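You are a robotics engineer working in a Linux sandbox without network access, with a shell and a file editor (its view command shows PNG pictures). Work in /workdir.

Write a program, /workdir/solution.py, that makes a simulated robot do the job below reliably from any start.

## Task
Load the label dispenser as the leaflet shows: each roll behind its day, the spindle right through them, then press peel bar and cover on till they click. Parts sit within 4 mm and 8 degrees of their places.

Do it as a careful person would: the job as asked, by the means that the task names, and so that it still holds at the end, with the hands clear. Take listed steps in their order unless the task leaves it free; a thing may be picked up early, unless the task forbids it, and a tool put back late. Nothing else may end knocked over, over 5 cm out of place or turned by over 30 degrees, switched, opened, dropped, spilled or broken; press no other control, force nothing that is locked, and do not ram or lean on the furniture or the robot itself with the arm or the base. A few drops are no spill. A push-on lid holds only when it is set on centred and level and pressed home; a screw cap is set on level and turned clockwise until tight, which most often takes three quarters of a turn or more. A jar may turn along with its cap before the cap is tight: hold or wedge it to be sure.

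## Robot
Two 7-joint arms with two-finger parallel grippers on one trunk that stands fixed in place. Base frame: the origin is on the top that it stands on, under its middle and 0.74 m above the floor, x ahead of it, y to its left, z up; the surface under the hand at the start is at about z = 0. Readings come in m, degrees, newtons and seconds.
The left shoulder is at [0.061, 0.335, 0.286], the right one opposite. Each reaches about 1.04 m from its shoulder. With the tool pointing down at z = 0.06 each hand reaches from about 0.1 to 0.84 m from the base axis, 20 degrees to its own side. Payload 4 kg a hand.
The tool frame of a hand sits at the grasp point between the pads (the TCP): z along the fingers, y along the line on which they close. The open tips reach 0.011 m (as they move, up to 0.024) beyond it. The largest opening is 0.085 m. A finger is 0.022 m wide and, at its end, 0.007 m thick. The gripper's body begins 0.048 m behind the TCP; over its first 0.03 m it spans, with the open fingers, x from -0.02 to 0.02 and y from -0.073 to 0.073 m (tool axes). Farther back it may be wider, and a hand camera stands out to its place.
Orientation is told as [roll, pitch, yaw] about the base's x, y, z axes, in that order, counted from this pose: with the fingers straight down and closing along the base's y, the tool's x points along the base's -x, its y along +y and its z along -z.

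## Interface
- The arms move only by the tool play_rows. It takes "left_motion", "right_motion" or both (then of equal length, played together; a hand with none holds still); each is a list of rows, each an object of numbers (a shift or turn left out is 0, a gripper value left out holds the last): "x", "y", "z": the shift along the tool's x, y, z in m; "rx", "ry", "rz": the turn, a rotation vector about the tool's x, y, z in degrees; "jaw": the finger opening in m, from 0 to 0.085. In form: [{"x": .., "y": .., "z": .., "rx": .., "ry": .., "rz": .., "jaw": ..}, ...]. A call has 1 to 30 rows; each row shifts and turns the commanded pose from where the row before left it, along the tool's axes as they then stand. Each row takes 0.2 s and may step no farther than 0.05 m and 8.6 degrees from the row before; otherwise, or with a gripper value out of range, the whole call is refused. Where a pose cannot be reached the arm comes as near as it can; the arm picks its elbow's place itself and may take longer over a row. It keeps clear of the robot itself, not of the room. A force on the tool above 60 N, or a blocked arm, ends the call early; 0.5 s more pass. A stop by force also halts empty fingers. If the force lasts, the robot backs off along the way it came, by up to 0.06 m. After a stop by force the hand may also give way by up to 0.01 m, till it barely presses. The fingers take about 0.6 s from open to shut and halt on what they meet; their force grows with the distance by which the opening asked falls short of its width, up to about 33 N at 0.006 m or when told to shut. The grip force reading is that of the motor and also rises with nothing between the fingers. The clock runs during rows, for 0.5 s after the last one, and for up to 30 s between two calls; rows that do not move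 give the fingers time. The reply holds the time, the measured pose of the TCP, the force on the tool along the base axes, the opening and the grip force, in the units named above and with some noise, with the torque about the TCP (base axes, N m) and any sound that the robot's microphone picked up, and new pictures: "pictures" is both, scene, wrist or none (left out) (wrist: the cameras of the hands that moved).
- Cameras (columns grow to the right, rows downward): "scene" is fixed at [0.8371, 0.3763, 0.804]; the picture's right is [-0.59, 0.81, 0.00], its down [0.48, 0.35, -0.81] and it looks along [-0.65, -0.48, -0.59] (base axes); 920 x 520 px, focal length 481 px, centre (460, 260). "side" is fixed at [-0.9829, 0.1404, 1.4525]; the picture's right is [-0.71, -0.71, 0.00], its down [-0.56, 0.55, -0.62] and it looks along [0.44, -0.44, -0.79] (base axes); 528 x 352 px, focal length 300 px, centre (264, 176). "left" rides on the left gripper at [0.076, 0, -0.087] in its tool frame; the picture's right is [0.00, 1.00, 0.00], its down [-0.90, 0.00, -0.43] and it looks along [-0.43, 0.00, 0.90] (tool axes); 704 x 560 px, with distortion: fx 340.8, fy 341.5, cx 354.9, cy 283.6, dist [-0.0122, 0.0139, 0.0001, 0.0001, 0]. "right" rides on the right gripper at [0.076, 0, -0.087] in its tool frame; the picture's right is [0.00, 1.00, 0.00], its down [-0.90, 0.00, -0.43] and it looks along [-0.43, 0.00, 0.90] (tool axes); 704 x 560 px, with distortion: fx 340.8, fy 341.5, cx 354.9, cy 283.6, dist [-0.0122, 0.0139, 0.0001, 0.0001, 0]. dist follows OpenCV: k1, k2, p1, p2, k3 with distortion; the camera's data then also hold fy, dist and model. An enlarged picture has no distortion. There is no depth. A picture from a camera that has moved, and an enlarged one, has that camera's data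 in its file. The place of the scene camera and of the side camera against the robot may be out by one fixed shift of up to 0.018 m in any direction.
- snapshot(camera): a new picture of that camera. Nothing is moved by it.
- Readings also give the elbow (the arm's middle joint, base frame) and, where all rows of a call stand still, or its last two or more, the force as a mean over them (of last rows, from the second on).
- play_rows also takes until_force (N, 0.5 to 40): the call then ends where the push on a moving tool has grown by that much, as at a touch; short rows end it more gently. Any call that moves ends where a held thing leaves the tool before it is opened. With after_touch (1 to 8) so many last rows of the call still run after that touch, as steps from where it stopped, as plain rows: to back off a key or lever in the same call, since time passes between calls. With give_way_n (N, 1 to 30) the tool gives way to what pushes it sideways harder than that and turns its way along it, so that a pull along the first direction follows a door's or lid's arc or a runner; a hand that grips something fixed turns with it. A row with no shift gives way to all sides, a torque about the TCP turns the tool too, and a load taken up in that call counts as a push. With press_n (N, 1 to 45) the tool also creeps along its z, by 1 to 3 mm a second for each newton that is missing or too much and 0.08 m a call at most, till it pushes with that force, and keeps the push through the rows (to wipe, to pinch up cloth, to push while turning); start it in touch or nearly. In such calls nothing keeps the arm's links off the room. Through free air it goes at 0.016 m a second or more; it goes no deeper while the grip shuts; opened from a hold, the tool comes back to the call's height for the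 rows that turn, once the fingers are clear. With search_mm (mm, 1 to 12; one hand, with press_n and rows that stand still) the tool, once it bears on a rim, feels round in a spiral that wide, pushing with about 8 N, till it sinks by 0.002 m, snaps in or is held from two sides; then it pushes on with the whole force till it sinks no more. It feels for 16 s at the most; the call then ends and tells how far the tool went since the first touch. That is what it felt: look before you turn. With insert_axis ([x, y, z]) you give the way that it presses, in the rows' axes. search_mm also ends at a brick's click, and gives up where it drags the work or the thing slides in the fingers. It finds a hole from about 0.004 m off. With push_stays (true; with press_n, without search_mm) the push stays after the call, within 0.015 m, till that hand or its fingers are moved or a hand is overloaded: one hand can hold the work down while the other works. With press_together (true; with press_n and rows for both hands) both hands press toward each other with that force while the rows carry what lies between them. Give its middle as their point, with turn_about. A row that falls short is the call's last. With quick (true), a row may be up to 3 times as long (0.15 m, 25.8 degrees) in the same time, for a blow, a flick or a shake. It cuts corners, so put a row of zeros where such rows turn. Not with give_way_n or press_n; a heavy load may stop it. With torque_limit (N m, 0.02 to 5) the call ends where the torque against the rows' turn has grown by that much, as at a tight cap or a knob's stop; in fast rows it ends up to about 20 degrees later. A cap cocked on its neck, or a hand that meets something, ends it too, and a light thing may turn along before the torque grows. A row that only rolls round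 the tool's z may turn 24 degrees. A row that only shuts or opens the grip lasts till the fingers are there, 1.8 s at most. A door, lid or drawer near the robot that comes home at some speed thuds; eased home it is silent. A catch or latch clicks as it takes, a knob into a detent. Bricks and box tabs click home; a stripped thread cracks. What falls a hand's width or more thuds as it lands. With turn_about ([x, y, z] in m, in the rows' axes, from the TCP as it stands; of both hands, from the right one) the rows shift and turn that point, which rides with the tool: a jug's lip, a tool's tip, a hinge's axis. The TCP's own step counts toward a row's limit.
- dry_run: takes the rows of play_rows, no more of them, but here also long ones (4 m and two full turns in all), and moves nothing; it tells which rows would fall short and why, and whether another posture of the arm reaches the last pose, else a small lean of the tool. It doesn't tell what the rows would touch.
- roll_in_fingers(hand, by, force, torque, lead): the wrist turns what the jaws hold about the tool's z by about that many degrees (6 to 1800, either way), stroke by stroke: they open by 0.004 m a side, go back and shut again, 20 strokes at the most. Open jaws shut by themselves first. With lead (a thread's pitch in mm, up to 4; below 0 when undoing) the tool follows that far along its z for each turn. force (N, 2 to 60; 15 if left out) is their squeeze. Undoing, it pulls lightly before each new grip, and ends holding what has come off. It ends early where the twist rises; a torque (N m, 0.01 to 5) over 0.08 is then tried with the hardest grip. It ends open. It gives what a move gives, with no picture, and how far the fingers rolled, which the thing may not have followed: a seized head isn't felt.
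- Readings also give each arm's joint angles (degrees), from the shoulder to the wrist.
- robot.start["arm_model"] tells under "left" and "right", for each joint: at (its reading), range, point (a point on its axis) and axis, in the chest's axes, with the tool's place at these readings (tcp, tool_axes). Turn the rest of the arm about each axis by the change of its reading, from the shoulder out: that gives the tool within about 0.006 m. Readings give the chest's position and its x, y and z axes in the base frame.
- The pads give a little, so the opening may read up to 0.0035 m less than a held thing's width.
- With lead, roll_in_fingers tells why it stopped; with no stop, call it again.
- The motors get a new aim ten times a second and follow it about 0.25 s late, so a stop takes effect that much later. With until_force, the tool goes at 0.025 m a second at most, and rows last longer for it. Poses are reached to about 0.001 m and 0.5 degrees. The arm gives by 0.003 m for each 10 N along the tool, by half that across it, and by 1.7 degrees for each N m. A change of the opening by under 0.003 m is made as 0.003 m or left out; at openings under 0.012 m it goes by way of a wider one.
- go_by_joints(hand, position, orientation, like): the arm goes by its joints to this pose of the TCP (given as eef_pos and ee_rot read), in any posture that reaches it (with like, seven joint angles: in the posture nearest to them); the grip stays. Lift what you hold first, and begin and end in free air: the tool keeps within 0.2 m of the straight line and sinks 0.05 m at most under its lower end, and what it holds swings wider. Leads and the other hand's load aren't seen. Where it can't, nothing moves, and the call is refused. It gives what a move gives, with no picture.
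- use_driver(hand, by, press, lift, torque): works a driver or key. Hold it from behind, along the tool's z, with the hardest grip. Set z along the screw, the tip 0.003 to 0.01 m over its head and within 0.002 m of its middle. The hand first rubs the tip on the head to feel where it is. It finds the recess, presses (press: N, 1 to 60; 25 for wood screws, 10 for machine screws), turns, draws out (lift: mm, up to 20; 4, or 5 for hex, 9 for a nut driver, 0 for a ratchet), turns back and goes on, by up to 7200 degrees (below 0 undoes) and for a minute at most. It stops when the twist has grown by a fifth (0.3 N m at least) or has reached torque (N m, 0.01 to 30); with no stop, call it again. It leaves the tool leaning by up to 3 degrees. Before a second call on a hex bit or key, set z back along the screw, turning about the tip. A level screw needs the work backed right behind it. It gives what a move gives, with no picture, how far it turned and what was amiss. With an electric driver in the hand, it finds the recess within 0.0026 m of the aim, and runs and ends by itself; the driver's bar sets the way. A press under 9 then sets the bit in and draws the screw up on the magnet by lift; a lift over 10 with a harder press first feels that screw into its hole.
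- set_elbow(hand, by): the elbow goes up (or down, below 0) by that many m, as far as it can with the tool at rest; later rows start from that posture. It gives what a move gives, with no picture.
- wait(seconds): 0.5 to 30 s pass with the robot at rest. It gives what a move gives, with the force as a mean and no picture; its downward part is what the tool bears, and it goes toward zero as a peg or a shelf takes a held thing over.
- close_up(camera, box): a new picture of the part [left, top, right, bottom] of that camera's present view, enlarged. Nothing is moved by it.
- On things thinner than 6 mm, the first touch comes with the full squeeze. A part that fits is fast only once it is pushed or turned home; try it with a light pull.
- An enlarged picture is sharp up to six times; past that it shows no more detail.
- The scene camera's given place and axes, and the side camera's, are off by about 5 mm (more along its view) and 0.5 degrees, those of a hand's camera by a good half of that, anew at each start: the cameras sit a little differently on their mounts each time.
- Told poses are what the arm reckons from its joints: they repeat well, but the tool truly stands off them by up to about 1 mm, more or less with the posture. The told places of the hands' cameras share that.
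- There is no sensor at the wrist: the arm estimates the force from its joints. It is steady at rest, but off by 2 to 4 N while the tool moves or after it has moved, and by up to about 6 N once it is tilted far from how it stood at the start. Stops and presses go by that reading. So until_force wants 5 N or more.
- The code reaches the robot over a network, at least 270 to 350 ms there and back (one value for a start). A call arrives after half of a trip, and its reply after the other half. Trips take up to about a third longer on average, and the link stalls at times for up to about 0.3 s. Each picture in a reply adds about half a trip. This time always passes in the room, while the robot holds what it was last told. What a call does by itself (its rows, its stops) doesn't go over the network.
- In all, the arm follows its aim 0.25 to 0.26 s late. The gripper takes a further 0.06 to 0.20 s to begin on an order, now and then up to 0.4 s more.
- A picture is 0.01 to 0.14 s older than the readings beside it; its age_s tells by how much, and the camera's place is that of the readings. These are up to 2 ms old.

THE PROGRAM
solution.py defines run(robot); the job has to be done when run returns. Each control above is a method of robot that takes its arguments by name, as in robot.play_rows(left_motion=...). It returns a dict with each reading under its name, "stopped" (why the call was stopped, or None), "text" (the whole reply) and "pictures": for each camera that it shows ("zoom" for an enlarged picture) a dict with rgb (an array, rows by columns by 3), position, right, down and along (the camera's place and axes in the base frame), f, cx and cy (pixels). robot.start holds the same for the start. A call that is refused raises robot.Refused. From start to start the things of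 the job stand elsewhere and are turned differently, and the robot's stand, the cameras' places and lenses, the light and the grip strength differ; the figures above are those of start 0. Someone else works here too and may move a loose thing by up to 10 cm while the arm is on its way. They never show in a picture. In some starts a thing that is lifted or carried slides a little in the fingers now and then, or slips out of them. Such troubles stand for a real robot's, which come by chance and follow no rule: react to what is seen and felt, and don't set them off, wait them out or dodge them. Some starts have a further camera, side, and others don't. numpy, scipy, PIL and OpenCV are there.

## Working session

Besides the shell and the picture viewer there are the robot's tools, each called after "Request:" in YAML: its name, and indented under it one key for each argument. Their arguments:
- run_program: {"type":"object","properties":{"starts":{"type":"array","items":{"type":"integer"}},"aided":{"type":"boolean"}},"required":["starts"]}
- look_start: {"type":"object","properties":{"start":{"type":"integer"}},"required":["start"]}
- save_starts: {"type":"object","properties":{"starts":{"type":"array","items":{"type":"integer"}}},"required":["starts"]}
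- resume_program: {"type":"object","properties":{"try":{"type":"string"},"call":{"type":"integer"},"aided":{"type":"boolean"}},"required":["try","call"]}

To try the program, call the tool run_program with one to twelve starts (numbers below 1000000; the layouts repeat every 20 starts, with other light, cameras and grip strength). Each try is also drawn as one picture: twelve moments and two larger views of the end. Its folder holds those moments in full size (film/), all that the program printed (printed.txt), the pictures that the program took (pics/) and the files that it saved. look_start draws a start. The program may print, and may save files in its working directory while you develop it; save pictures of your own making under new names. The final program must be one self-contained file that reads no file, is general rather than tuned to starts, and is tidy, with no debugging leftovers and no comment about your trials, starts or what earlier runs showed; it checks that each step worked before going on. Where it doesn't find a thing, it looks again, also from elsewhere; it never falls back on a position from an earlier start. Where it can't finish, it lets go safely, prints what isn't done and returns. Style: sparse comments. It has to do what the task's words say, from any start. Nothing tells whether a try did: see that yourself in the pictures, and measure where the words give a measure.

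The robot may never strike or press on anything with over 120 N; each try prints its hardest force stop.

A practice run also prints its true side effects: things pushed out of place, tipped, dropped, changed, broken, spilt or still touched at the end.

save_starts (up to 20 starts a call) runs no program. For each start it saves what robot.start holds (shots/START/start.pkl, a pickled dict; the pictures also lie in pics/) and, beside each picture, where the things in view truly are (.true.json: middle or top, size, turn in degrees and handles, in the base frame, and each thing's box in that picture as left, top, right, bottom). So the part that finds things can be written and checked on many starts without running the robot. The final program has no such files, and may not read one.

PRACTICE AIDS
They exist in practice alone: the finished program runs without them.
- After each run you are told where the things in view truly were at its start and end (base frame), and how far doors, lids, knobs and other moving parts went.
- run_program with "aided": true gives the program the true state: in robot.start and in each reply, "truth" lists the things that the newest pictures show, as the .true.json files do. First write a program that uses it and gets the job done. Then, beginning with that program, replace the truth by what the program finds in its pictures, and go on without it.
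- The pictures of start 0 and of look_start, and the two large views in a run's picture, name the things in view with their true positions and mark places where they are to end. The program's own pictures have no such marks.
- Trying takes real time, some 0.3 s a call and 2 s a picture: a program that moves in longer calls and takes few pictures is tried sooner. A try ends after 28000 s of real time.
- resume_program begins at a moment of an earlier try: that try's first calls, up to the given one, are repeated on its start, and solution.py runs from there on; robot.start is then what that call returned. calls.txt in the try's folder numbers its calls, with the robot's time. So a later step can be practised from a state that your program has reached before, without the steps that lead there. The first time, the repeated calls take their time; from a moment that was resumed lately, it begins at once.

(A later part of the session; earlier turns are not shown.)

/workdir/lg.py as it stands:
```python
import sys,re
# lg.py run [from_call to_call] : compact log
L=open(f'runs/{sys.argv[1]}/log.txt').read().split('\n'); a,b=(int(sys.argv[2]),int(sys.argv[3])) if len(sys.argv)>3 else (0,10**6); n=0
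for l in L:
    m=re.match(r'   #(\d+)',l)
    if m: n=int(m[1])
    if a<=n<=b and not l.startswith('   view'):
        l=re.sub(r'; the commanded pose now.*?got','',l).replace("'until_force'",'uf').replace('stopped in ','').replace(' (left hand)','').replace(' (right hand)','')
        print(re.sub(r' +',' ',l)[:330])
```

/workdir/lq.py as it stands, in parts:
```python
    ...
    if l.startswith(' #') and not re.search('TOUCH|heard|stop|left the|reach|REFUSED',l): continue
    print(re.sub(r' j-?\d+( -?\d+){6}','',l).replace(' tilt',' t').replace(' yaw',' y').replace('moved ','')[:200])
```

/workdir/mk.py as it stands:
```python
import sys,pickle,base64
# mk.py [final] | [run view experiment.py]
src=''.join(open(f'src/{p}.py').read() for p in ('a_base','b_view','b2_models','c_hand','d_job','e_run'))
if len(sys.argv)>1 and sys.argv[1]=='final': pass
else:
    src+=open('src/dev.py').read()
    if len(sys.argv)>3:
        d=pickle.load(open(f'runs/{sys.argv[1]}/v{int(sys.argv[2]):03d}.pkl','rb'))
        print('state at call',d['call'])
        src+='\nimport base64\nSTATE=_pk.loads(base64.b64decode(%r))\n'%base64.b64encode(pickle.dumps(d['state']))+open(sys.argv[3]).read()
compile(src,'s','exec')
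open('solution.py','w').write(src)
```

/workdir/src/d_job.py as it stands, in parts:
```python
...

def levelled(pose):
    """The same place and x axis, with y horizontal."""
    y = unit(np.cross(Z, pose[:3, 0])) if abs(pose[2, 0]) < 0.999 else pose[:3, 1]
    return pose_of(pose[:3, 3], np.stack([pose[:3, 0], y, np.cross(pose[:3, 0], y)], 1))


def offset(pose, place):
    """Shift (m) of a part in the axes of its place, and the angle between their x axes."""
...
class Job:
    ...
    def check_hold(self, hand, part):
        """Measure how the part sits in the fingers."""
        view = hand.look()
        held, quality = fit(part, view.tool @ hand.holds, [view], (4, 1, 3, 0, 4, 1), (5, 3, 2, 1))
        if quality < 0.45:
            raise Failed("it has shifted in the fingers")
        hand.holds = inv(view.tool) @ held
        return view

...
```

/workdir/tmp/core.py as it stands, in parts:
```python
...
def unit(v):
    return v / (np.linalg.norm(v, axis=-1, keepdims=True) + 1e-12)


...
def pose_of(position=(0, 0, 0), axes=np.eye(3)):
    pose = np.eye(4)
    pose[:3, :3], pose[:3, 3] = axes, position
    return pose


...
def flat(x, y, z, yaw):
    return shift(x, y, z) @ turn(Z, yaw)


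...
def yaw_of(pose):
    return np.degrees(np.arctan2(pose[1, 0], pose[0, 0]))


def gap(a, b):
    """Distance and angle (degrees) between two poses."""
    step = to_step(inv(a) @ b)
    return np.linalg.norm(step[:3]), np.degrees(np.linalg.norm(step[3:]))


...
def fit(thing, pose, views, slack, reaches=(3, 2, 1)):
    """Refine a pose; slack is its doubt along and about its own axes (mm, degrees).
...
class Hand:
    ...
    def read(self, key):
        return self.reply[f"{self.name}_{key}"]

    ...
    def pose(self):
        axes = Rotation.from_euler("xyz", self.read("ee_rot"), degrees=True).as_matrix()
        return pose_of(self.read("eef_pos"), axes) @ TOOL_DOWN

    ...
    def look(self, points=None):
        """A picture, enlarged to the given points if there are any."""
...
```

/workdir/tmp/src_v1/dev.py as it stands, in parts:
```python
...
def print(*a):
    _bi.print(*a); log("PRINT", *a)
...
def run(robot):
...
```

```bash
cd /workdir && python3 lg.py 019_start3 | grep -E "OFFSET|truth|check_hold|uf" | sed -E 's/ j-?[0-9]+( -?[0-9]+){6}//' | cut -c1-220 | sed "s/'name': 'dispenser cover', //; s/'size.*'yaw/ 'yaw/"
```

```text
fit cover in check_hold v[1]: [283.6 28.4 104.6] yaw -90.78 tilt 1.67 q=0.87 moved [-0.3 0.2 -0.5 -0. -1.6 -0.2]
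truth {'centre': [0.284, 0.028, 0.095],  'yaw': -91.0, 'tilt': 1, 'foot_top_z': [0.075, 0.115]}
 #4 t=601 r [283.6 27.3 99.8] [-0.5, 1.2, -90.7] {uf: 8} F[-0.5, 1.2, 1.1] w16.0 
OFFSET (0, 0, 0) left 4.0 [-0.5 1.2 1.1] {'centre': [0.284, 0.026, 0.07],  'yaw': -91.0, 'tilt': 2, 'foot_top_z': [0.047, 0.092]}
fit cover in check_hold v[3]: [283.2 26.9 101.8] yaw -91.27 tilt -0.44 q=0.87 moved [-0.1 -0.2 0.1 -0. 0.4 -0.5]
 #9 t=607 r [284.3 26.7 99.6] [-0.4, 1.2, -90.2] {uf: 8} F[1.8, 3.1, 2.2] w16.0 
OFFSET (1.5, 0, 0) left 3.9 [1.8 3.1 2.2] {'centre': [0.284, 0.026, 0.07],  'yaw': -90.0, 'tilt': 2, 'foot_top_z': [0.048, 0.092]}
fit cover in check_hold v[5]: [283.8 25. 102. ] yaw -90.50 tilt 0.29 q=0.93 moved [-0.2 -0. 0.3 0. -0.2 0.3]
 #14 t=613 r [284.6 27.9 98.9] [-0.4, 1.1, -90.3] {uf: 8} F[0.1, 0.1, 0.2] w16.0 
OFFSET (-1.5, 0, 0) left 3.6 [0.1 0.1 0.2] {'centre': [0.285, 0.027, 0.069],  'yaw': -90.0, 'tilt': 2, 'foot_top_z': [0.048, 0.09]}
fit cover in check_hold v[7]: [283.8 28.1 101.2] yaw -90.65 tilt -1.47 q=0.63 moved [ 0. -0. -0. -0. 1.4 -0.1]
 #19 t=620 r [284.1 26.8 99.9] [-0.4, 0.6, -90.4] {uf: 8} F[1.3, 3.5, -1.6] w16.0 row 7: TOUCH
OFFSET (2.5, 0, 0) left 4.6 [ 1.3 3.5 -1.6] {'centre': [0.284, 0.026, 0.07],  'yaw': -91.0, 'tilt': 2, 'foot_top_z': [0.048, 0.092]}
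fit cover in check_hold v[9]: [283.7 23.3 100.7] yaw -90.33 tilt 1.05 q=0.83 moved [ 0.1 0. -0.3 0. -0.1 0.1]
 #24 t=627 r [284.4 28.8 99. ] [-0.1, -0.4, -90.4] {uf: 8} F[2.3, 0.4, -1.0] w16.0 
OFFSET (-2.5, 0, 0) left 4.0 [ 2.3 0.4 -1. ] {'centre': [0.285, 0.027, 0.069],  'yaw': -91.0, 'tilt': 1, 'foot_top_z': [0.049, 0.089]}
fit cover in check_hold v[11]: [283.5 28. 101.5] yaw -90.53 tilt 1.41 q=0.90 moved [-0.1 0. 0.3 0. -0.9 -0.2]
 #29 t=634 r [284.6 23.5 105.7] [-0.2, 0.3, -90.1] {uf: 8} F[1.5, 0.0, -0.3] w16.0 row 8: TOUCH
OFFSET (3.5, 0, 0) left 10.5 [ 1.5 0. -0.3] {'centre': [0.285, 0.022, 0.076],  'yaw': -90.0, 'tilt': 2, 'foot_top_z': [0.053, 0.098]}
fit cover in check_hold v[13]: [283.5 23. 101.3] yaw -89.90 tilt -0.51 q=0.80 moved [ 0. 0.1 -0.2 -0. 0.7 0.2]
 #34 t=640 r [284.2 29.6 99. ] [-0.2, -0.4, -90.4] {uf: 8} F[0.3, -4.2, 0.6] w16.0 
OFFSET (-3.5, 0, 0) left 4.1 [ 0.3 -4.2 0.6] {'centre': [0.284, 0.028, 0.069],  'yaw': -91.0, 'tilt': 1, 'foot_top_z': [0.051, 0.087]}
fit cover in check_hold v[15]: [283.8 30.8 101.9] yaw -90.27 tilt 1.09 q=0.80 moved [-0.1 -0. 0.3 0. -1.1 -0.1]
 #39 t=646 r [286. 27.8 100.9] [-0.7, 0.8, -90.2] {uf: 8} F[-0.3, 1.8, 5.2] w16.0 
OFFSET (0, 3, 0) left 5.8 [-0.3 1.8 5.2] {'centre': [0.286, 0.026, 0.071],  'yaw': -91.0, 'tilt': 1, 'foot_top_z': [0.053, 0.089]}
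fit cover in check_hold v[17]: [287.1 26. 99.8] yaw -89.97 tilt 3.58 q=0.93 moved [ 0.9 0. -1.7 0. -3.6 0.1]
 #44 t=653 r [281.5 25.9 100.3] [0.0, 4.7, -89.8] {uf: 8} F[4.6, -1.8, -2.7] w16.0 
OFFSET (0, -3, 0) left 3.6 [ 4.6 -1.8 -2.7] {'centre': [0.282, 0.026, 0.071],  'yaw': -90.0, 'tilt': 3, 'foot_top_z': [0.047, 0.094]}
fit cover in check_hold v[19]: [280.7 26.7 101.2] yaw -90.36 tilt 3.11 q=0.63 moved [-0.2 -0. -0.6 0. -3. -0. ]
 #49 t=659 r [283.4 24.9 105.6] [-0.9, 7.7, -88.1] {uf: 8} F[-0.6, 0.8, 0.3] w16.0 row 7: TOUCH
OFFSET (0, 0, 2) left 8.2 [-0.6 0.8 0.3] {'centre': [0.283, 0.026, 0.076],  'yaw': -89.0, 'tilt': 2, 'foot_top_z': [0.055, 0.097]}
fit cover in check_hold v[21]: [284.5 28.6 104.8] yaw -87.90 tilt -2.58 q=0.70 moved [-1. -0.3 4.2 0. 2.4 0.3]
 #54 t=666 r [284.8 26. 96.4] [0.2, 5.9, -91.5] {uf: 8} F[-2.5, 1.6, 0.9] w16.0 
OFFSET (0, 0, -2) left 2.9 [-2.5 1.6 0.9] {'centre': [0.285, 0.026, 0.067],  'yaw': -91.0, 'tilt': 1, 'foot_top_z': [0.048, 0.086]}
fit cover in check_hold v[23]: [285.7 26.7 99.2] yaw -91.80 tilt 2.54 q=0.83 moved [ 0.9 0.3 -2.4 0. -2.9 0.3]
```

```bash
cd /workdir && python3 - <<'E'
p='src/d_job.py'; s=open(p).read()
s=s.replace('''def levelled(pose):
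    """The same place and x axis, with y horizontal."""
    y = unit(np.cross(Z, pose[:3, 0])) if abs(pose[2, 0]) < 0.999 else pose[:3, 1]
    return pose_of(pose[:3, 3], np.stack([pose[:3, 0], y, np.cross(pose[:3, 0], y)], 1))
''','''def levelled(pose):
    """The same place and x axis, with y horizontal; a slight tilt is taken as none."""
    if abs(pose[2, 0]) < 0.04:
        return flat(*pose[:3, 3], yaw_of(pose))
    y = unit(np.cross(Z, pose[:3, 0])) if abs(pose[2, 0]) < 0.999 else pose[:3, 1]
    return pose_of(pose[:3, 3], np.stack([pose[:3, 0], y, np.cross(pose[:3, 0], y)], 1))
''')
s=s.replace('''        view = hand.look()
        held, quality = fit(part, view.tool @ hand.holds, [view], (4, 1, 3, 0, 4, 1), (5, 3, 2, 1))
''','''        view = hand.look()
        guess = view.tool @ hand.holds
        held, quality = fit(part, guess, [view], (4, 1, 3, 0, 4, 1), (5, 3, 2, 1))
        if part is self.cover and gap(held, guess)[1] < 4.5:  # the handle is too short to show a small tilt
            held, quality = fit(part, guess, [view], (4, 1, 3, 0, 0, 0.3), (5, 3, 2, 1))
''')
open(p,'w').write(s)
E
python3 mk.py
```

```text
(no output)
```

Request:
run_program:
  starts: [0,1,2,5,6,7,8,9,10,11]
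  aided: true

```text
start 0: the program ran to its end; ended at 945 s after 551 calls; force stops 0; side effects: none; picture: runs/020_start0/film.png
truly, at the start (base frame, m): label dispenser middle [0.28, -0.039, 0.032], turned 151.0 degrees; monday label roll middle [0.244, 0.243, 0.034], turned 7.0 degrees; tuesday label roll middle [0.339, 0.17, 0.034], turned 7.0 degrees; wednesday label roll middle [0.319, 0.336, 0.034], turned 7.0 degrees; thursday label roll middle [0.25, 0.187, 0.034], turned 7.0 degrees; friday label roll middle [0.326, 0.281, 0.034], turned 7.0 degrees; saturday label roll middle [0.237, 0.298, 0.034], turned 7.0 degrees; sunday label roll middle [0.332, 0.225, 0.034], turned 7.0 degrees; roll spindle middle [0.312, -0.321, 0.021], turned 179.0 degrees; peel bar middle [0.347, -0.32, 0.023], turned -91.0 degrees; dispenser cover middle [0.414, -0.321, 0.025], turned -91.0 degrees; parts rest middle [0.372, -0.32, 0.01], turned -91.0 degrees; label dispenser leaflet middle [0.581, -0.036, 0.133], turned -87.0 degrees; roll board middle [0.286, 0.248, 0.007], turned -83.0 degrees
truly, at the end (base frame, m): label dispenser middle [0.255, -0.03, 0.032], turned -90.0 degrees; monday label roll middle [0.282, 0.059, 0.035], turned 0.0 degrees; tuesday label roll middle [0.282, 0.029, 0.035], turned 180.0 degrees; wednesday label roll middle [0.282, -0.001, 0.035], turned 180.0 degrees; thursday label roll middle [0.282, -0.031, 0.035], turned 180.0 degrees; friday label roll middle [0.282, -0.061, 0.035], turned 180.0 degrees; saturday label roll middle [0.282, -0.091, 0.035], turned 0.0 degrees; sunday label roll middle [0.282, -0.121, 0.035], turned 180.0 degrees; roll spindle middle [0.282, -0.044, 0.034], turned 180.0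 degrees; peel bar middle [0.226, -0.03, 0.023], turned -90.0 degrees; dispenser cover middle [0.434, -0.135, 0.017], turned -91.0 degrees; parts rest middle [0.371, -0.321, 0.01], turned -91.0 degrees; green t-shirt middle [0.392, -0.727, 0.044], its own corners (two of the hem, then the upper outer ends) [[0.297, -0.737, 0.005], [0.402, -0.708, 0.002], [0.312, -0.857, 0.012], [0.322, -0.667, 0.001]], the middle of its top edge [0.503, -0.76, 0.005], 12% lying open; roll board middle [0.29, 0.248, 0.007], turned -83.0 degrees
Saturday roll: it does not go down into its bay
spindle: it does not go through
cover: it slipped out of the fingers
cover: it slipped out of the fingers
cover: the fingers met something
cover: the fingers met something
cover: the fingers met something
Not done: cover

start 1: the program ran to its end; ended at 711 s after 388 calls; force stops 0; side effects: none; picture: runs/020_start1/film.png
truly, at the start (base frame, m): label dispenser middle [0.257, 0.014, 0.032], turned -151.0 degrees; monday label roll middle [0.257, 0.294, 0.034], turned 2.0 degrees; tuesday label roll middle [0.346, 0.213, 0.034], turned 2.0 degrees; wednesday label roll middle [0.34, 0.381, 0.034], turned 2.0 degrees; thursday label roll middle [0.259, 0.238, 0.034], turned 2.0 degrees; friday label roll middle [0.342, 0.325, 0.034], turned 2.0 degrees; saturday label roll middle [0.255, 0.35, 0.034], turned 2.0 degrees; sunday label roll middle [0.344, 0.269, 0.034], turned 2.0 degrees; roll spindle middle [0.316, -0.272, 0.021], turned 180.0 degrees; peel bar middle [0.35, -0.27, 0.023], turned -90.0 degrees; dispenser cover middle [0.417, -0.27, 0.025], turned -90.0 degrees; parts rest middle [0.375, -0.27, 0.01], turned -90.0 degrees; label dispenser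 leaflet middle [0.565, 0.117, 0.133], turned -79.0 degrees; roll board middle [0.3, 0.295, 0.007], turned -88.0 degrees
truly, at the end (base frame, m): label dispenser middle [0.255, 0.019, 0.032], turned -90.0 degrees; monday label roll middle [0.282, 0.108, 0.036], turned 0.0 degrees; tuesday label roll middle [0.282, 0.079, 0.035], turned -180.0 degrees; wednesday label roll middle [0.282, 0.049, 0.035], turned -180.0 degrees; thursday label roll middle [0.282, 0.019, 0.036], turned 0.0 degrees; friday label roll middle [0.282, -0.012, 0.035], turned -180.0 degrees; saturday label roll middle [0.283, -0.041, 0.035], turned 0.0 degrees; sunday label roll middle [0.283, -0.07, 0.035], turned -180.0 degrees; roll spindle middle [0.283, 0.006, 0.034], turned -180.0 degrees; peel bar middle [0.226, 0.019, 0.023], turned -90.0 degrees; dispenser cover middle [0.282, 0.019, 0.065], turned -90.0 degrees; green t-shirt middle [0.392, -0.677, 0.044], its own corners (two of the hem, then the upper outer ends) [[0.297, -0.687, 0.005], [0.402, -0.658, 0.002], [0.312, -0.807, 0.012], [0.322, -0.617, 0.001]], the middle of its top edge [0.503, -0.71, 0.005], 12% lying open; parts rest middle [0.376, -0.27, 0.01], turned -90.0 degrees; roll board middle [0.302, 0.296, 0.007], turned -88.0 degrees; label dispenser leaflet middle [0.565, 0.117, 0.133], turned -79.0 degrees; rinse pipe middle [0.52, 0.4, -0.155], turned -90.0 degrees
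Sunday roll: it does not go down into its bay

start 2: the program ran to its end; ended at 667 s after 344 calls; force stops 0; side effects: none; picture: runs/020_start2/film.png
truly, at the start (base frame, m): label dispenser middle [0.333, 0.137, 0.032], turned 84.0 degrees; monday label roll middle [0.249, 0.391, 0.034], turned 10.0 degrees; tuesday label roll middle [0.349, 0.324, 0.034], turned 10.0 degrees; wednesday label roll middle [0.319, 0.489, 0.034], turned 10.0 degrees; thursday label roll middle [0.259, 0.336, 0.034], turned 10.0 degrees; friday label roll middle [0.329, 0.434, 0.034], turned 10.0 degrees; saturday label roll middle [0.239, 0.446, 0.034], turned 10.0 degrees; sunday label roll middle [0.339, 0.379, 0.034], turned 10.0 degrees; roll spindle middle [0.315, -0.174, 0.021], turned 179.0 degrees; peel bar middle [0.349, -0.172, 0.023], turned -91.0 degrees; dispenser cover middle [0.416, -0.173, 0.025], turned -91.0 degrees; label dispenser leaflet middle [0.582, 0.077, 0.133], turned -87.0 degrees; parts rest middle [0.374, -0.173, 0.01], turned -91.0 degrees; roll board middle [0.292, 0.399, 0.007], turned -80.0 degrees
truly, at the end (base frame, m): label dispenser middle [0.257, 0.121, 0.032], turned -90.0 degrees; monday label roll middle [0.284, 0.211, 0.036], turned 0.0 degrees; tuesday label roll middle [0.284, 0.181, 0.035], turned 180.0 degrees; wednesday label roll middle [0.284, 0.15, 0.035], turned 180.0 degrees; thursday label roll middle [0.284, 0.121, 0.035], turned 0.0 degrees; friday label roll middle [0.284, 0.091, 0.035], turned 180.0 degrees; saturday label roll middle [0.284, 0.06, 0.036], turned 0.0 degrees; sunday label roll middle [0.284, 0.031, 0.035], turned 180.0 degrees; roll spindle middle [0.284, 0.107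, 0.034], turned 180.0 degrees; peel bar middle [0.228, 0.121, 0.023], turned -90.0 degrees; dispenser cover middle [0.284, 0.121, 0.065], turned -90.0 degrees; green t-shirt middle [0.392, -0.578, 0.044], its own corners (two of the hem, then the upper outer ends) [[0.297, -0.587, 0.005], [0.402, -0.558, 0.002], [0.311, -0.707, 0.012], [0.322, -0.518, 0.001]], the middle of its top edge [0.503, -0.61, 0.005], 12% lying open; roll board middle [0.294, 0.399, 0.007], turned -80.0 degrees; parts rest middle [0.375, -0.173, 0.01], turned -91.0 degrees; pipe clip middle [0.396, 0.471, -0.16], turned -90.0 degrees; label dispenser leaflet middle [0.582, 0.077, 0.133], turned -87.0 degrees
truly, parts that move: brown delivery carton back bottom flap turns from 90 (shut) to 0 (open) degrees: 0 at the start, 0 to 0 on the way, 0 at the end; brown delivery carton left bottom flap turns from 90 (shut) to 0 (open) degrees: 0 at the start, 0 to 0 on the way, 0 at the end
peel bar: it does not click

start 5: the program ran to its end; ended at 630 s after 334 calls; force stops 0; side effects: none; picture: runs/020_start5/film.png
truly, at the start (base frame, m): label dispenser middle [0.258, 0.026, 0.032], turned 176.0 degrees; monday label roll middle [0.252, 0.312, 0.034], turned 4.0 degrees; tuesday label roll middle [0.343, 0.234, 0.034], turned 4.0 degrees; wednesday label roll middle [0.332, 0.401, 0.034], turned 4.0 degrees; thursday label roll middle [0.255, 0.256, 0.034], turned 4.0 degrees; friday label roll middle [0.336, 0.346, 0.034], turned 4.0 degrees; saturday label roll middle [0.248, 0.368, 0.034], turned 4.0 degrees; sunday label roll middle [0.339, 0.29, 0.034], turned 4.0 degrees; roll spindle middle [0.307, -0.253, 0.021], turned -177.0 degrees; peel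 bar middle [0.341, -0.249, 0.023], turned -87.0 degrees; dispenser cover middle [0.408, -0.246, 0.025], turned -87.0 degrees; label dispenser leaflet middle [0.576, 0.016, 0.133], turned -89.0 degrees; parts rest middle [0.366, -0.248, 0.01], turned -87.0 degrees; roll board middle [0.295, 0.315, 0.007], turned -86.0 degrees
truly, at the end (base frame, m): label dispenser middle [0.255, 0.046, 0.032], turned -90.0 degrees; monday label roll middle [0.282, 0.135, 0.036], turned 0.0 degrees; tuesday label roll middle [0.282, 0.105, 0.035], turned 180.0 degrees; wednesday label roll middle [0.282, 0.076, 0.035], turned 180.0 degrees; thursday label roll middle [0.282, 0.046, 0.036], turned 0.0 degrees; friday label roll middle [0.282, 0.015, 0.035], turned 0.0 degrees; saturday label roll middle [0.282, -0.015, 0.036], turned 0.0 degrees; sunday label roll middle [0.282, -0.045, 0.035], turned -180.0 degrees; roll spindle middle [0.282, 0.032, 0.034], turned -180.0 degrees; peel bar middle [0.226, 0.046, 0.023], turned -90.0 degrees; dispenser cover middle [0.282, 0.046, 0.065], turned -90.0 degrees; green t-shirt middle [0.392, -0.677, 0.044], its own corners (two of the hem, then the upper outer ends) [[0.297, -0.687, 0.005], [0.402, -0.658, 0.002], [0.312, -0.807, 0.012], [0.322, -0.617, 0.001]], the middle of its top edge [0.503, -0.71, 0.005], 12% lying open; roll board middle [0.289, 0.315, 0.007], turned -86.0 degrees; parts rest middle [0.366, -0.248, 0.01], turned -87.0 degrees; pipe clip middle [0.396, 0.371, -0.16], turned -90.0 degrees; rinse pipe middle [0.52, 0.4, -0.155], turned -90.0 degrees
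truly, parts that move: brown delivery carton back bottom flap turns from 90 (shut) to 0 (open) degrees: 0 at the start, 0 to 0 on the way, 0 at the end; brown delivery carton left bottom flap turns from 90 (shut) to 0 (open) degrees: 0 at the start, 0 to 0 on the way, 0 at the end
dispenser: it slipped out of the fingers
cover: it slipped out of the fingers

start 6: the program ran to its end; ended at 1011 s after 586 calls; force stops 0; side effects: none; picture: runs/020_start6/film.png
truly, at the start (base frame, m): label dispenser middle [0.294, 0.119, 0.032], turned -175.0 degrees; monday label roll middle [0.246, 0.353, 0.034], turned 9.0 degrees; tuesday label roll middle [0.344, 0.284, 0.034], turned 9.0 degrees; wednesday label roll middle [0.317, 0.45, 0.034], turned 9.0 degrees; thursday label roll middle [0.255, 0.298, 0.034], turned 9.0 degrees; friday label roll middle [0.326, 0.395, 0.034], turned 9.0 degrees; saturday label roll middle [0.237, 0.408, 0.034], turned 9.0 degrees; sunday label roll middle [0.335, 0.34, 0.034], turned 9.0 degrees; roll spindle middle [0.314, -0.229, 0.021], turned 179.0 degrees; peel bar middle [0.349, -0.227, 0.023], turned -91.0 degrees; dispenser cover middle [0.416, -0.229, 0.025], turned -91.0 degrees; label dispenser leaflet middle [0.579, 0.042, 0.133], turned -93.0 degrees; parts rest middle [0.374, -0.228, 0.01], turned -91.0 degrees; roll board middle [0.288, 0.36, 0.007], turned -81.0 degrees
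truly, at the end (base frame, m): label dispenser middle [0.257, 0.072, 0.032], turned -90.0 degrees; monday label roll middle [0.284, 0.163, 0.035], turned 0.0 degrees; tuesday label roll middle [0.284, 0.132, 0.035], turned -180.0 degrees; wednesday label roll middle [0.284, 0.101, 0.035], turned -180.0 degrees; thursday label roll middle [0.284, 0.071, 0.035], turned 0.0 degrees; friday label roll middle [0.284, 0.041, 0.035], turned -180.0 degrees; saturday label roll middle [0.285, 0.012, 0.036], turned 0.0 degrees; sunday label roll middle [0.285, -0.019, 0.035], turned -180.0 degrees; roll spindle middle [0.285, 0.058, 0.034], turned -180.0 degrees; peel bar middle [0.228, 0.071, 0.023], turned -90.0 degrees; dispenser cover middle [0.284, 0.072, 0.065], turned -90.0 degrees; green t-shirt middle [0.392, -0.628, 0.044], its own corners (two of the hem, then the upper outer ends) [[0.297, -0.637, 0.005], [0.402, -0.608, 0.002], [0.311, -0.757, 0.012], [0.322, -0.568, 0.001]], the middle of its top edge [0.503, -0.66, 0.005], 12% lying open; roll board middle [0.29, 0.36, 0.007], turned -80.0 degrees; parts rest middle [0.374, -0.228, 0.01], turned -91.0 degrees
spindle: it does not go through
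spindle: it does not go through

start 7: the program ran to its end; ended at 587 s after 327 calls; force stops 0; side effects: none; picture: runs/020_start7/film.png
truly, at the start (base frame, m): label dispenser middle [0.248, 0.014, 0.032], turned -99.0 degrees; monday label roll middle [0.245, 0.284, 0.034], turned 10.0 degrees; tuesday label roll middle [0.344, 0.217, 0.034], turned 10.0 degrees; wednesday label roll middle [0.315, 0.382, 0.034], turned 10.0 degrees; thursday label roll middle [0.255, 0.229, 0.034], turned 10.0 degrees; friday label roll middle [0.325, 0.327, 0.034], turned 10.0 degrees; saturday label roll middle [0.235, 0.339, 0.034], turned 10.0 degrees; sunday label roll middle [0.334, 0.272, 0.034], turned 10.0 degrees; roll spindle middle [0.316, -0.272, 0.021], turned 180.0 degrees; peel bar middle [0.358, -0.252, 0.023], turned 90.0 degrees; dispenser cover middle [0.417, -0.27, 0.025], turned -90.0 degrees; parts rest middle [0.375, -0.27, 0.01], turned -90.0 degrees; label dispenser leaflet middle [0.582, 0.042, 0.133], turned -92.0 degrees; roll board middle [0.287, 0.292, 0.007], turned -80.0 degrees
truly, at the end (base frame, m): label dispenser middle [0.255, 0.015, 0.032], turned -90.0 degrees; monday label roll middle [0.282, 0.105, 0.035], turned 0.0 degrees; tuesday label roll middle [0.282, 0.075, 0.035], turned -180.0 degrees; wednesday label roll middle [0.282, 0.045, 0.035], turned 180.0 degrees; thursday label roll middle [0.282, 0.014, 0.036], turned 0.0 degrees; friday label roll middle [0.282, -0.016, 0.036], turned -180.0 degrees; saturday label roll middle [0.283, -0.045, 0.035], turned 0.0 degrees; sunday label roll middle [0.283, -0.075, 0.035], turned 180.0 degrees; roll spindle middle [0.283, 0.001, 0.034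], turned -180.0 degrees; peel bar middle [0.226, 0.015, 0.023], turned 90.0 degrees; dispenser cover middle [0.282, 0.015, 0.065], turned -90.0 degrees; green t-shirt middle [0.392, -0.677, 0.044], its own corners (two of the hem, then the upper outer ends) [[0.297, -0.687, 0.005], [0.402, -0.658, 0.002], [0.312, -0.807, 0.012], [0.322, -0.617, 0.001]], the middle of its top edge [0.503, -0.71, 0.005], 12% lying open; parts rest middle [0.375, -0.27, 0.01], turned -90.0 degrees; roll board middle [0.291, 0.293, 0.007], turned -79.0 degrees; pipe clip middle [0.396, 0.371, -0.16], turned -90.0 degrees; rinse pipe middle [0.52, 0.4, -0.155], turned -90.0 degrees
truly, parts that move: brown delivery carton back bottom flap turns from 90 (shut) to 0 (open) degrees: 0 at the start, 0 to 0 on the way, 0 at the end; brown delivery carton left wall turns from 90 (shut) to 0 (open) degrees: 2 at the start, 2 to 2 on the way, 2 at the end

start 8: the program ran to its end; ended at 669 s after 344 calls; force stops 0; side effects: none; picture: runs/020_start8/film.png
truly, at the start (base frame, m): label dispenser middle [0.296, -0.018, 0.032], turned 153.0 degrees; monday label roll middle [0.256, 0.244, 0.034], turned 2.0 degrees; tuesday label roll middle [0.345, 0.163, 0.034], turned 2.0 degrees; wednesday label roll middle [0.339, 0.33, 0.034], turned 2.0 degrees; thursday label roll middle [0.258, 0.188, 0.034], turned 2.0 degrees; friday label roll middle [0.341, 0.274, 0.034], turned 2.0 degrees; saturday label roll middle [0.254, 0.3, 0.034], turned 2.0 degrees; sunday label roll middle [0.343, 0.219, 0.034], turned 2.0 degrees; roll spindle middle [0.303, -0.38, 0.021], turned -175.0 degrees; peel bar middle [0.337, -0.374, 0.023], turned -85.0 degrees; dispenser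 cover middle [0.404, -0.368, 0.025], turned -85.0 degrees; label dispenser leaflet middle [0.555, 0.033, 0.133], turned -93.0 degrees; parts rest middle [0.362, -0.372, 0.01], turned -85.0 degrees; roll board middle [0.299, 0.245, 0.007], turned -88.0 degrees
truly, at the end (base frame, m): label dispenser middle [0.256, -0.038, 0.032], turned -90.0 degrees; monday label roll middle [0.283, 0.052, 0.035], turned 180.0 degrees; tuesday label roll middle [0.283, 0.021, 0.035], turned 180.0 degrees; wednesday label roll middle [0.283, -0.008, 0.035], turned 180.0 degrees; thursday label roll middle [0.283, -0.038, 0.035], turned 0.0 degrees; friday label roll middle [0.283, -0.068, 0.035], turned 180.0 degrees; saturday label roll middle [0.283, -0.097, 0.036], turned 0.0 degrees; sunday label roll middle [0.283, -0.128, 0.035], turned 180.0 degrees; roll spindle middle [0.283, -0.052, 0.034], turned -180.0 degrees; peel bar middle [0.227, -0.038, 0.023], turned -90.0 degrees; dispenser cover middle [0.283, -0.038, 0.065], turned -90.0 degrees; parts rest middle [0.362, -0.372, 0.01], turned -85.0 degrees; green t-shirt middle [0.392, -0.728, 0.044], its own corners (two of the hem, then the upper outer ends) [[0.297, -0.737, 0.005], [0.402, -0.708, 0.002], [0.311, -0.857, 0.012], [0.322, -0.668, 0.001]], the middle of its top edge [0.503, -0.76, 0.005], 12% lying open; roll board middle [0.3, 0.245, 0.007], turned -88.0 degrees
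Saturday roll: it does not go down into its bay

start 9: the program ran to its end; ended at 1155 s after 689 calls; force stops 0; side effects: none; picture: runs/020_start9/film.png
truly, at the start (base frame, m): label dispenser middle [0.262, 0.038, 0.032], turned -102.0 degrees; monday label roll middle [0.237, 0.305, 0.034], turned 7.0 degrees; tuesday label roll middle [0.332, 0.231, 0.034], turned 7.0 degrees; wednesday label roll middle [0.313, 0.398, 0.034], turned 7.0 degrees; thursday label roll middle [0.244, 0.249, 0.034], turned 7.0 degrees; friday label roll middle [0.319, 0.342, 0.034], turned 7.0 degrees; saturday label roll middle [0.231, 0.36, 0.034], turned 7.0 degrees; sunday label roll middle [0.326, 0.287, 0.034], turned 7.0 degrees; roll spindle middle [0.304, -0.269, 0.021], turned -178.0 degrees; peel bar middle [0.338, -0.265, 0.023], turned -88.0 degrees; dispenser cover middle [0.405, -0.263, 0.025], turned -88.0 degrees; label dispenser leaflet middle [0.546, 0.143, 0.133], turned -86.0 degrees; parts rest middle [0.363, -0.264, 0.01], turned -88.0 degrees; roll board middle [0.28, 0.31, 0.007], turned -83.0 degrees
truly, at the end (base frame, m): label dispenser middle [0.256, 0.029, 0.032], turned -90.0 degrees; monday label roll middle [0.283, 0.119, 0.035], turned 0.0 degrees; tuesday label roll middle [0.283, 0.089, 0.035], turned 0.0 degrees; wednesday label roll middle [0.283, 0.059, 0.035], turned 180.0 degrees; thursday label roll middle [0.283, 0.029, 0.035], turned 0.0 degrees; friday label roll middle [0.283, -0.001, 0.035], turned 180.0 degrees; saturday label roll middle [0.283, -0.031, 0.035], turned 0.0 degrees; sunday label roll middle [0.282, -0.061, 0.035], turned 180.0 degrees; roll spindle middle [0.283, 0.015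, 0.034], turned 180.0 degrees; peel bar middle [0.323, -0.16, 0.019], turned -93.0 degrees; dispenser cover middle [0.405, -0.263, 0.025], turned -88.0 degrees; green t-shirt middle [0.392, -0.678, 0.044], its own corners (two of the hem, then the upper outer ends) [[0.297, -0.687, 0.005], [0.402, -0.658, 0.002], [0.311, -0.807, 0.012], [0.322, -0.618, 0.001]], the middle of its top edge [0.503, -0.71, 0.005], 12% lying open; parts rest middle [0.363, -0.264, 0.01], turned -88.0 degrees; roll board middle [0.286, 0.31, 0.007], turned -83.0 degrees; label dispenser leaflet middle [0.546, 0.143, 0.133], turned -86.0 degrees
peel bar: it slipped out of the fingers
peel bar: it is not to be seen
peel bar: it is not to be seen
peel bar: it is not to be seen
peel bar: it is not to be seen
Not done: peel bar, cover

start 10: the program ran to its end; ended at 616 s after 313 calls; force stops 0; side effects: none; picture: runs/020_start10/film.png
truly, at the start (base frame, m): label dispenser middle [0.265, 0.054, 0.032], turned -5.0 degrees; monday label roll middle [0.247, 0.314, 0.034], turned -13.0 degrees; tuesday label roll middle [0.312, 0.213, 0.034], turned -13.0 degrees; wednesday label roll middle [0.35, 0.377, 0.034], turned -13.0 degrees; thursday label roll middle [0.235, 0.259, 0.034], turned -13.0 degrees; friday label roll middle [0.337, 0.322, 0.034], turned -13.0 degrees; saturday label roll middle [0.26, 0.368, 0.034], turned -13.0 degrees; sunday label roll middle [0.325, 0.268, 0.034], turned -13.0 degrees; roll spindle middle [0.308, -0.286, 0.021], turned -177.0 degrees; peel bar middle [0.342, -0.282, 0.023], turned -87.0 degrees; dispenser cover middle [0.409, -0.278, 0.025], turned -87.0 degrees; label dispenser leaflet middle [0.573, -0.028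, 0.133], turned -91.0 degrees; roll board middle [0.289, 0.304, 0.007], turned -103.0 degrees; parts rest middle [0.367, -0.28, 0.01], turned -87.0 degrees
truly, at the end (base frame, m): label dispenser middle [0.255, 0.023, 0.032], turned -89.0 degrees; monday label roll middle [0.281, 0.112, 0.035], turned 1.0 degrees; tuesday label roll middle [0.281, 0.084, 0.035], turned -179.0 degrees; wednesday label roll middle [0.281, 0.053, 0.035], turned -179.0 degrees; thursday label roll middle [0.282, 0.023, 0.035], turned 1.0 degrees; friday label roll middle [0.282, -0.006, 0.035], turned -179.0 degrees; saturday label roll middle [0.283, -0.036, 0.036], turned 1.0 degrees; sunday label roll middle [0.283, -0.067, 0.035], turned -179.0 degrees; roll spindle middle [0.282, 0.009, 0.034], turned -179.0 degrees; peel bar middle [0.226, 0.022, 0.023], turned -89.0 degrees; dispenser cover middle [0.282, 0.023, 0.065], turned -89.0 degrees; green t-shirt middle [0.392, -0.678, 0.044], its own corners (two of the hem, then the upper outer ends) [[0.297, -0.687, 0.005], [0.402, -0.658, 0.002], [0.311, -0.807, 0.012], [0.322, -0.618, 0.001]], the middle of its top edge [0.503, -0.71, 0.005], 12% lying open; parts rest middle [0.368, -0.28, 0.01], turned -86.0 degrees; roll board middle [0.292, 0.304, 0.007], turned -103.0 degrees
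truly, parts that move: brown delivery carton back wall turns from 90 (shut) to 0 (open) degrees: 178 at the start, 178 to 178 on the way, 178 at the end; brown delivery carton back top flap turns from 90 (shut) to 0 (open) degrees: 0 at the start, 0 to 0 on the way, 0 at the end; brown delivery carton left wall turns from 90 (shut) to 0 (open) degrees: 2 at the start, 2 to 2 on the way, 2 at the end; brown delivery carton left top flap turns from 90 (shut) to 0 (open) degrees: 0 at the start, 0 to 0 on the way, 0 at the end
dispenser: it has been moved

start 11: the program ran to its end; ended at 688 s after 360 calls; force stops 0; side effects: none; picture: runs/020_start11/film.png
truly, at the start (base frame, m): label dispenser middle [0.28, 0.052, 0.032], turned 109.0 degrees; monday label roll middle [0.239, 0.313, 0.034], turned 1.0 degrees; tuesday label roll middle [0.327, 0.23, 0.034], turned 1.0 degrees; wednesday label roll middle [0.323, 0.398, 0.034], turned 1.0 degrees; thursday label roll middle [0.24, 0.257, 0.034], turned 1.0 degrees; friday label roll middle [0.324, 0.342, 0.034], turned 1.0 degrees; saturday label roll middle [0.238, 0.369, 0.034], turned 1.0 degrees; sunday label roll middle [0.325, 0.286, 0.034], turned 1.0 degrees; roll spindle middle [0.309, -0.288, 0.021], turned -177.0 degrees; peel bar middle [0.344, -0.284, 0.023], turned -87.0 degrees; dispenser cover middle [0.429, -0.374, 0.024], turned 91.0 degrees; label dispenser leaflet middle [0.584, -0.01, 0.133], turned -90.0 degrees; roll board middle [0.282, 0.314, 0.007], turned -89.0 degrees; parts rest middle [0.369, -0.283, 0.01], turned -87.0 degrees
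truly, at the end (base frame, m): label dispenser middle [0.256, 0.036, 0.032], turned -90.0 degrees; monday label roll middle [0.283, 0.127, 0.035], turned 0.0 degrees; tuesday label roll middle [0.283, 0.097, 0.035], turned 180.0 degrees; wednesday label roll middle [0.283, 0.066, 0.035], turned 180.0 degrees; thursday label roll middle [0.283, 0.036, 0.035], turned 0.0 degrees; friday label roll middle [0.283, 0.006, 0.035], turned 0.0 degrees; saturday label roll middle [0.283, -0.023, 0.036], turned 0.0 degrees; sunday label roll middle [0.283, -0.053, 0.035], turned 180.0 degrees; roll spindle middle [0.283, 0.023, 0.034], turned 180.0 degrees; peel bar middle [0.227, 0.036, 0.023], turned -90.0 degrees; dispenser cover middle [0.283, 0.036, 0.065], turned 90.0 degrees; green t-shirt middle [0.392, -0.677, 0.044], its own corners (two of the hem, then the upper outer ends) [[0.297, -0.687, 0.005], [0.402, -0.658, 0.002], [0.312, -0.807, 0.012], [0.322, -0.617, 0.001]], the middle of its top edge [0.503, -0.71, 0.005], 12% lying open; parts rest middle [0.369, -0.283, 0.01], turned -87.0 degrees; roll board middle [0.283, 0.314, 0.007], turned -89.0 degrees
truly, parts that move: brown delivery carton back wall turns from 90 (shut) to 0 (open) degrees: 178 at the start, 178 to 178 on the way, 178 at the end; brown delivery carton back top flap turns from 90 (shut) to 0 (open) degrees: 0 at the start, 0 to 0 on the way, 0 at the end; brown delivery carton left wall turns from 90 (shut) to 0 (open) degrees: 2 at the start, 2 to 2 on the way, 2 at the end; brown delivery carton left top flap turns from 90 (shut) to 0 (open) degrees: 0 at the start, 0 to 0 on the way, 0 at the end
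dispenser: it slipped out of the fingers
dispenser: it slipped out of the fingers
Wednesday roll: it has shifted in the fingers
```

```bash
cd /workdir && cat > around.py <<'E'
import sys,re,subprocess
# around.py run pattern before after [nth]
out=subprocess.run(['python3','lg.py',sys.argv[1]],capture_output=True,text=True).stdout.split('\n')
hits=[i for i,l in enumerate(out) if re.search(sys.argv[2],l)]
i=hits[int(sys.argv[5]) if len(sys.argv)>5 else 0]
for l in out[max(0,i-int(sys.argv[3])):i+int(sys.argv[4])+1]:
    print(re.sub(r' j-?\d+( -?\d+){6}','',l).replace(' tilt',' t').replace(' yaw',' y').replace('moved ','')[:220])
E
for r in 020_start0 020_start1 020_start8; do echo == $r; python3 around.py $r "does not go down" 17 1; done
```

```text
== 020_start0
 #167 t=327 l [255.4 321.9 162.9] [10.2, 24.0, 94.2] F[-1.8, 0.9, 0.2] w85.1 
fit Saturday roll in inspect v[46, 47]: [238.5 297.9 34.7] y 97.03 t 0.16 q=0.85 [ 0.2 0.1 -0.4 -0. 0.1 -0. ]
 #169 t=330 l [262.9 299.3 114.5] [16.2, 0.2, 96.9] F[1.0, -0.3, 1.4] w68.4 
 #170 t=333 l [253.4 298.4 81.3] [16.2, 0.3, 96.9] {uf: 7} F[0.3, 0.2, 1.1] w68.4 
fit Saturday roll in grasp v[48]: [238.3 297.9 34.6] y -83.00 t -0.03 q=0.90 [-0. -0.2 -0.2 -0. 0. -0. ]
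 #172 t=336 l [241.4 297.3 42.9] [16.2, 0.3, 96.9] {uf: 7} F[-1.5, 1.1, -0.3] w68.4 
fit Saturday roll in grasp v[49]: [238.4 297.6 35. ] y -82.97 t -0.08 q=0.83 [ 0.3 -0. 0.4 -0. 0. 0. ]
 #174 t=338 l [241.6 297.3 43.2] [16.1, 0.3, 96.9] F[-1.0, 0.5, 0.0] w51.7 
 #175 t=339 l [242. 296.9 55.4] [16.1, 0.3, 96.9] F[-0.6, 1.1, -0.2] w51.7 
 #176 t=341 l [241.4 297. 101.7] [16.1, 0.3, 96.9] F[-0.2, 1.1, -0.2] w51.7 
 #177 t=342 l [242.3 297.5 103.8] [16.1, 0.3, 96.9] F[0.7, 0.8, -0.3] w51.7 
 #178 t=347 l [283.4 -92. 106.6] [0.5, 0.9, 89.8] F[0.8, 0.0, 0.1] w51.7 
fit Saturday roll in check_hold v[50]: [284.6 -91.3 98.6] y -90.25 t 0.37 q=0.93 [-1.3 0.6 0.3 -0. 0.3 -0.3]
fit dispenser in check_dispenser v[50]: [256.8 -31.1 8.6] y -89.98 t 0.00 q=0.68 [ 0.5 0.7 0.1 0. 0. -0.1]
 #180 t=349 l [283.8 -94.3 98.6] [0.5, 0.9, 89.8] F[-0.5, 1.3, 0.6] w51.7 
 #181 t=351 l [283.1 -94.5 64.2] [0.3, 1.2, 90.3] {uf: 6} F[0.1, 0.6, 0.9] w51.7 row 9: TOUCH
 #182 t=353 l [283.3 -95. 64.3] [0.2, 1.4, 90.3] {uf: 6} F[0.0, 0.2, 0.9] w51.7 row 2: TOUCH
PRINT Saturday roll: it does not go down into its bay
 #183 t=354 l [283.2 -94.7 64.3] [0.5, 1.0, 90.3] F[0.2, 0.5, 0.8] w51.7 
== 020_start1
 #187 t=374 l [345.1 297.9 167.7] [-0.4, 25.7, 90.1] F[1.4, -0.3, 0.6] w85.2 
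fit Sunday roll in inspect v[52, 53]: [345.6 269.2 35. ] y 91.66 t 0.30 q=0.81 [-0.1 -0. 0.2 -0. -0. -0. ]
 #189 t=379 l [345.9 269. 122.2] [-0.3, 0.1, 91.6] F[1.0, -0.2, 1.0] w68.0 
 #190 t=381 l [346. 269. 86.7] [-0.2, 0.1, 91.6] {uf: 7} F[1.5, 1.5, -0.8] w68.0 
fit Sunday roll in grasp v[54]: [345.5 269. 34.7] y -88.32 t -0.11 q=0.87 [ 0.2 -0.1 -0.3 0. 0.1 0. ]
 #192 t=384 l [346.1 269.1 46.5] [-0.2, 0.1, 91.7] {uf: 7} F[2.8, 1.3, -0.9] w68.0 
fit Sunday roll in grasp v[55]: [345.6 268.8 34.8] y -88.36 t -0.15 q=0.91 [ 0.2 0.1 0.1 -0. 0. -0. ]
 #194 t=387 l [346.2 269.1 46.4] [-0.1, -0.3, 91.6] F[2.4, 1.0, -0.6] w51.6 
 #195 t=388 l [346.2 269.4 58.6] [-0.2, -0.3, 91.6] F[1.7, 0.6, -0.9] w51.6 
 #196 t=390 l [345.8 268.8 108.5] [-0.2, -0.3, 91.6] F[1.3, 1.3, -1.8] w51.6 
 #197 t=391 l [345.9 268.8 110. ] [-0.2, -0.3, 91.6] F[1.0, 1.5, -2.2] w51.6 
 #198 t=396 l [282.5 -70.4 108.9] [-0.3, 0.4, 90.2] F[1.7, 0.4, -0.9] w51.6 
fit Sunday roll in check_hold v[56]: [283.4 -76. 101. ] y -90.61 t 2.56 q=0.62 [ 4.9 -0.3 3.9 0. -2.4 -0.8]
fit dispenser in check_dispenser v[56]: [257.1 19.8 8. ] y -90.21 t 0.00 q=0.78 [-0.2 0.8 -0. 0. 0. -0.2]
 #200 t=398 l [283.5 -65.5 98.8] [-0.2, -2.1, 90.7] F[1.2, 0.6, 2.1] w51.6 
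 #201 t=399 l [283.9 -65. 98.4] [-0.2, -2.1, 90.7] {uf: 6} F[1.9, 1.1, 0.4] w51.6 row 2: TOUCH
 #202 t=401 l [283.9 -66. 98. ] [-0.2, -2.1, 90.7] {uf: 6} F[1.8, 1.6, 0.5] w51.6 row 2: TOUCH
PRINT Sunday roll: it does not go down into its bay
 #203 t=402 l [283.4 -65.2 98. ] [-0.2, -2.1, 90.7] F[1.7, 1.2, 0.8] w51.6 
== 020_start8
 #167 t=343 l [268.9 329.8 166.7] [5.3, 24.7, 92.4] F[0.2, -0.4, -0.5] w85.1 
fit Saturday roll in inspect v[46, 47]: [254.5 300.9 34.8] y 92.00 t 0.23 q=0.85 [ 0.1 0. -0.1 -0. 0. -0. ]
 #169 t=347 l [273.7 303. 121.5] [12.0, -0.3, 91.7] F[0.3, -0.6, 0.6] w68.4 
 #170 t=349 l [266. 303.5 87.5] [12.0, -0.2, 91.8] {uf: 7} F[-0.3, -1.3, 1.4] w68.4 
fit Saturday roll in grasp v[48]: [254.6 300.9 34.6] y -87.95 t -0.14 q=0.96 [-0. 0.1 -0.2 -0. 0.1 0.1]
 #172 t=352 l [257.1 303.4 48.8] [12.0, -0.2, 91.8] {uf: 7} F[0.1, -1.1, 0.1] w68.4 
fit Saturday roll in grasp v[49]: [254.7 300.5 34.8] y -88.07 t -0.21 q=0.89 [ 0.4 0.1 0.2 0. 0.1 -0.1]
 #174 t=355 l [257.6 303.3 48.4] [12.0, -0.2, 91.8] F[0.0, -1.4, 0.6] w52.4 
 #175 t=356 l [257.9 303.1 59.7] [11.9, -0.2, 91.8] F[-0.1, 0.2, -1.3] w52.4 
 #176 t=358 l [258.2 302.3 112.3] [11.9, -0.2, 91.8] F[0.2, -1.0, 0.1] w52.4 
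 #177 t=359 l [258. 302.5 114.5] [12.0, -0.2, 91.8] F[-0.5, -1.4, 0.2] w52.4 
 #178 t=364 l [283.5 -92.5 112.1] [-0.1, -0.1, 90.2] F[0.3, -0.2, 0.6] w52.4 
fit Saturday roll in check_hold v[50]: [283.3 -94.7 97.9] y -89.51 t -0.08 q=0.90 [ 0.8 -0.8 -0. 0. -0.1 0.1]
fit dispenser in check_dispenser v[50]: [256.5 -37.1 8.1] y -89.68 t 0.00 q=0.87 [ 0.3 -0.1 -0. 0. 0. -0.1]
 #180 t=366 l [284.3 -92. 104.3] [0.0, -0.1, 90.2] F[-1.3, -1.0, 0.3] w52.4 
 #181 t=369 l [283.6 -91.2 69.9] [0.0, -0.2, 90.2] {uf: 6} F[-0.6, -0.8, 1.7] w52.4 row 10: TOUCH
 #182 t=370 l [283.9 -92. 69.9] [-0.1, 0.0, 90.1] {uf: 6} F[-0.3, -1.9, 0.2] w52.4 row 2: TOUCH
PRINT Saturday roll: it does not go down into its bay
 #183 t=372 l [284.2 -92.4 69.6] [0.0, 0.0, 90.2] F[-1.2, -1.7, 0.1] w52.4 
```

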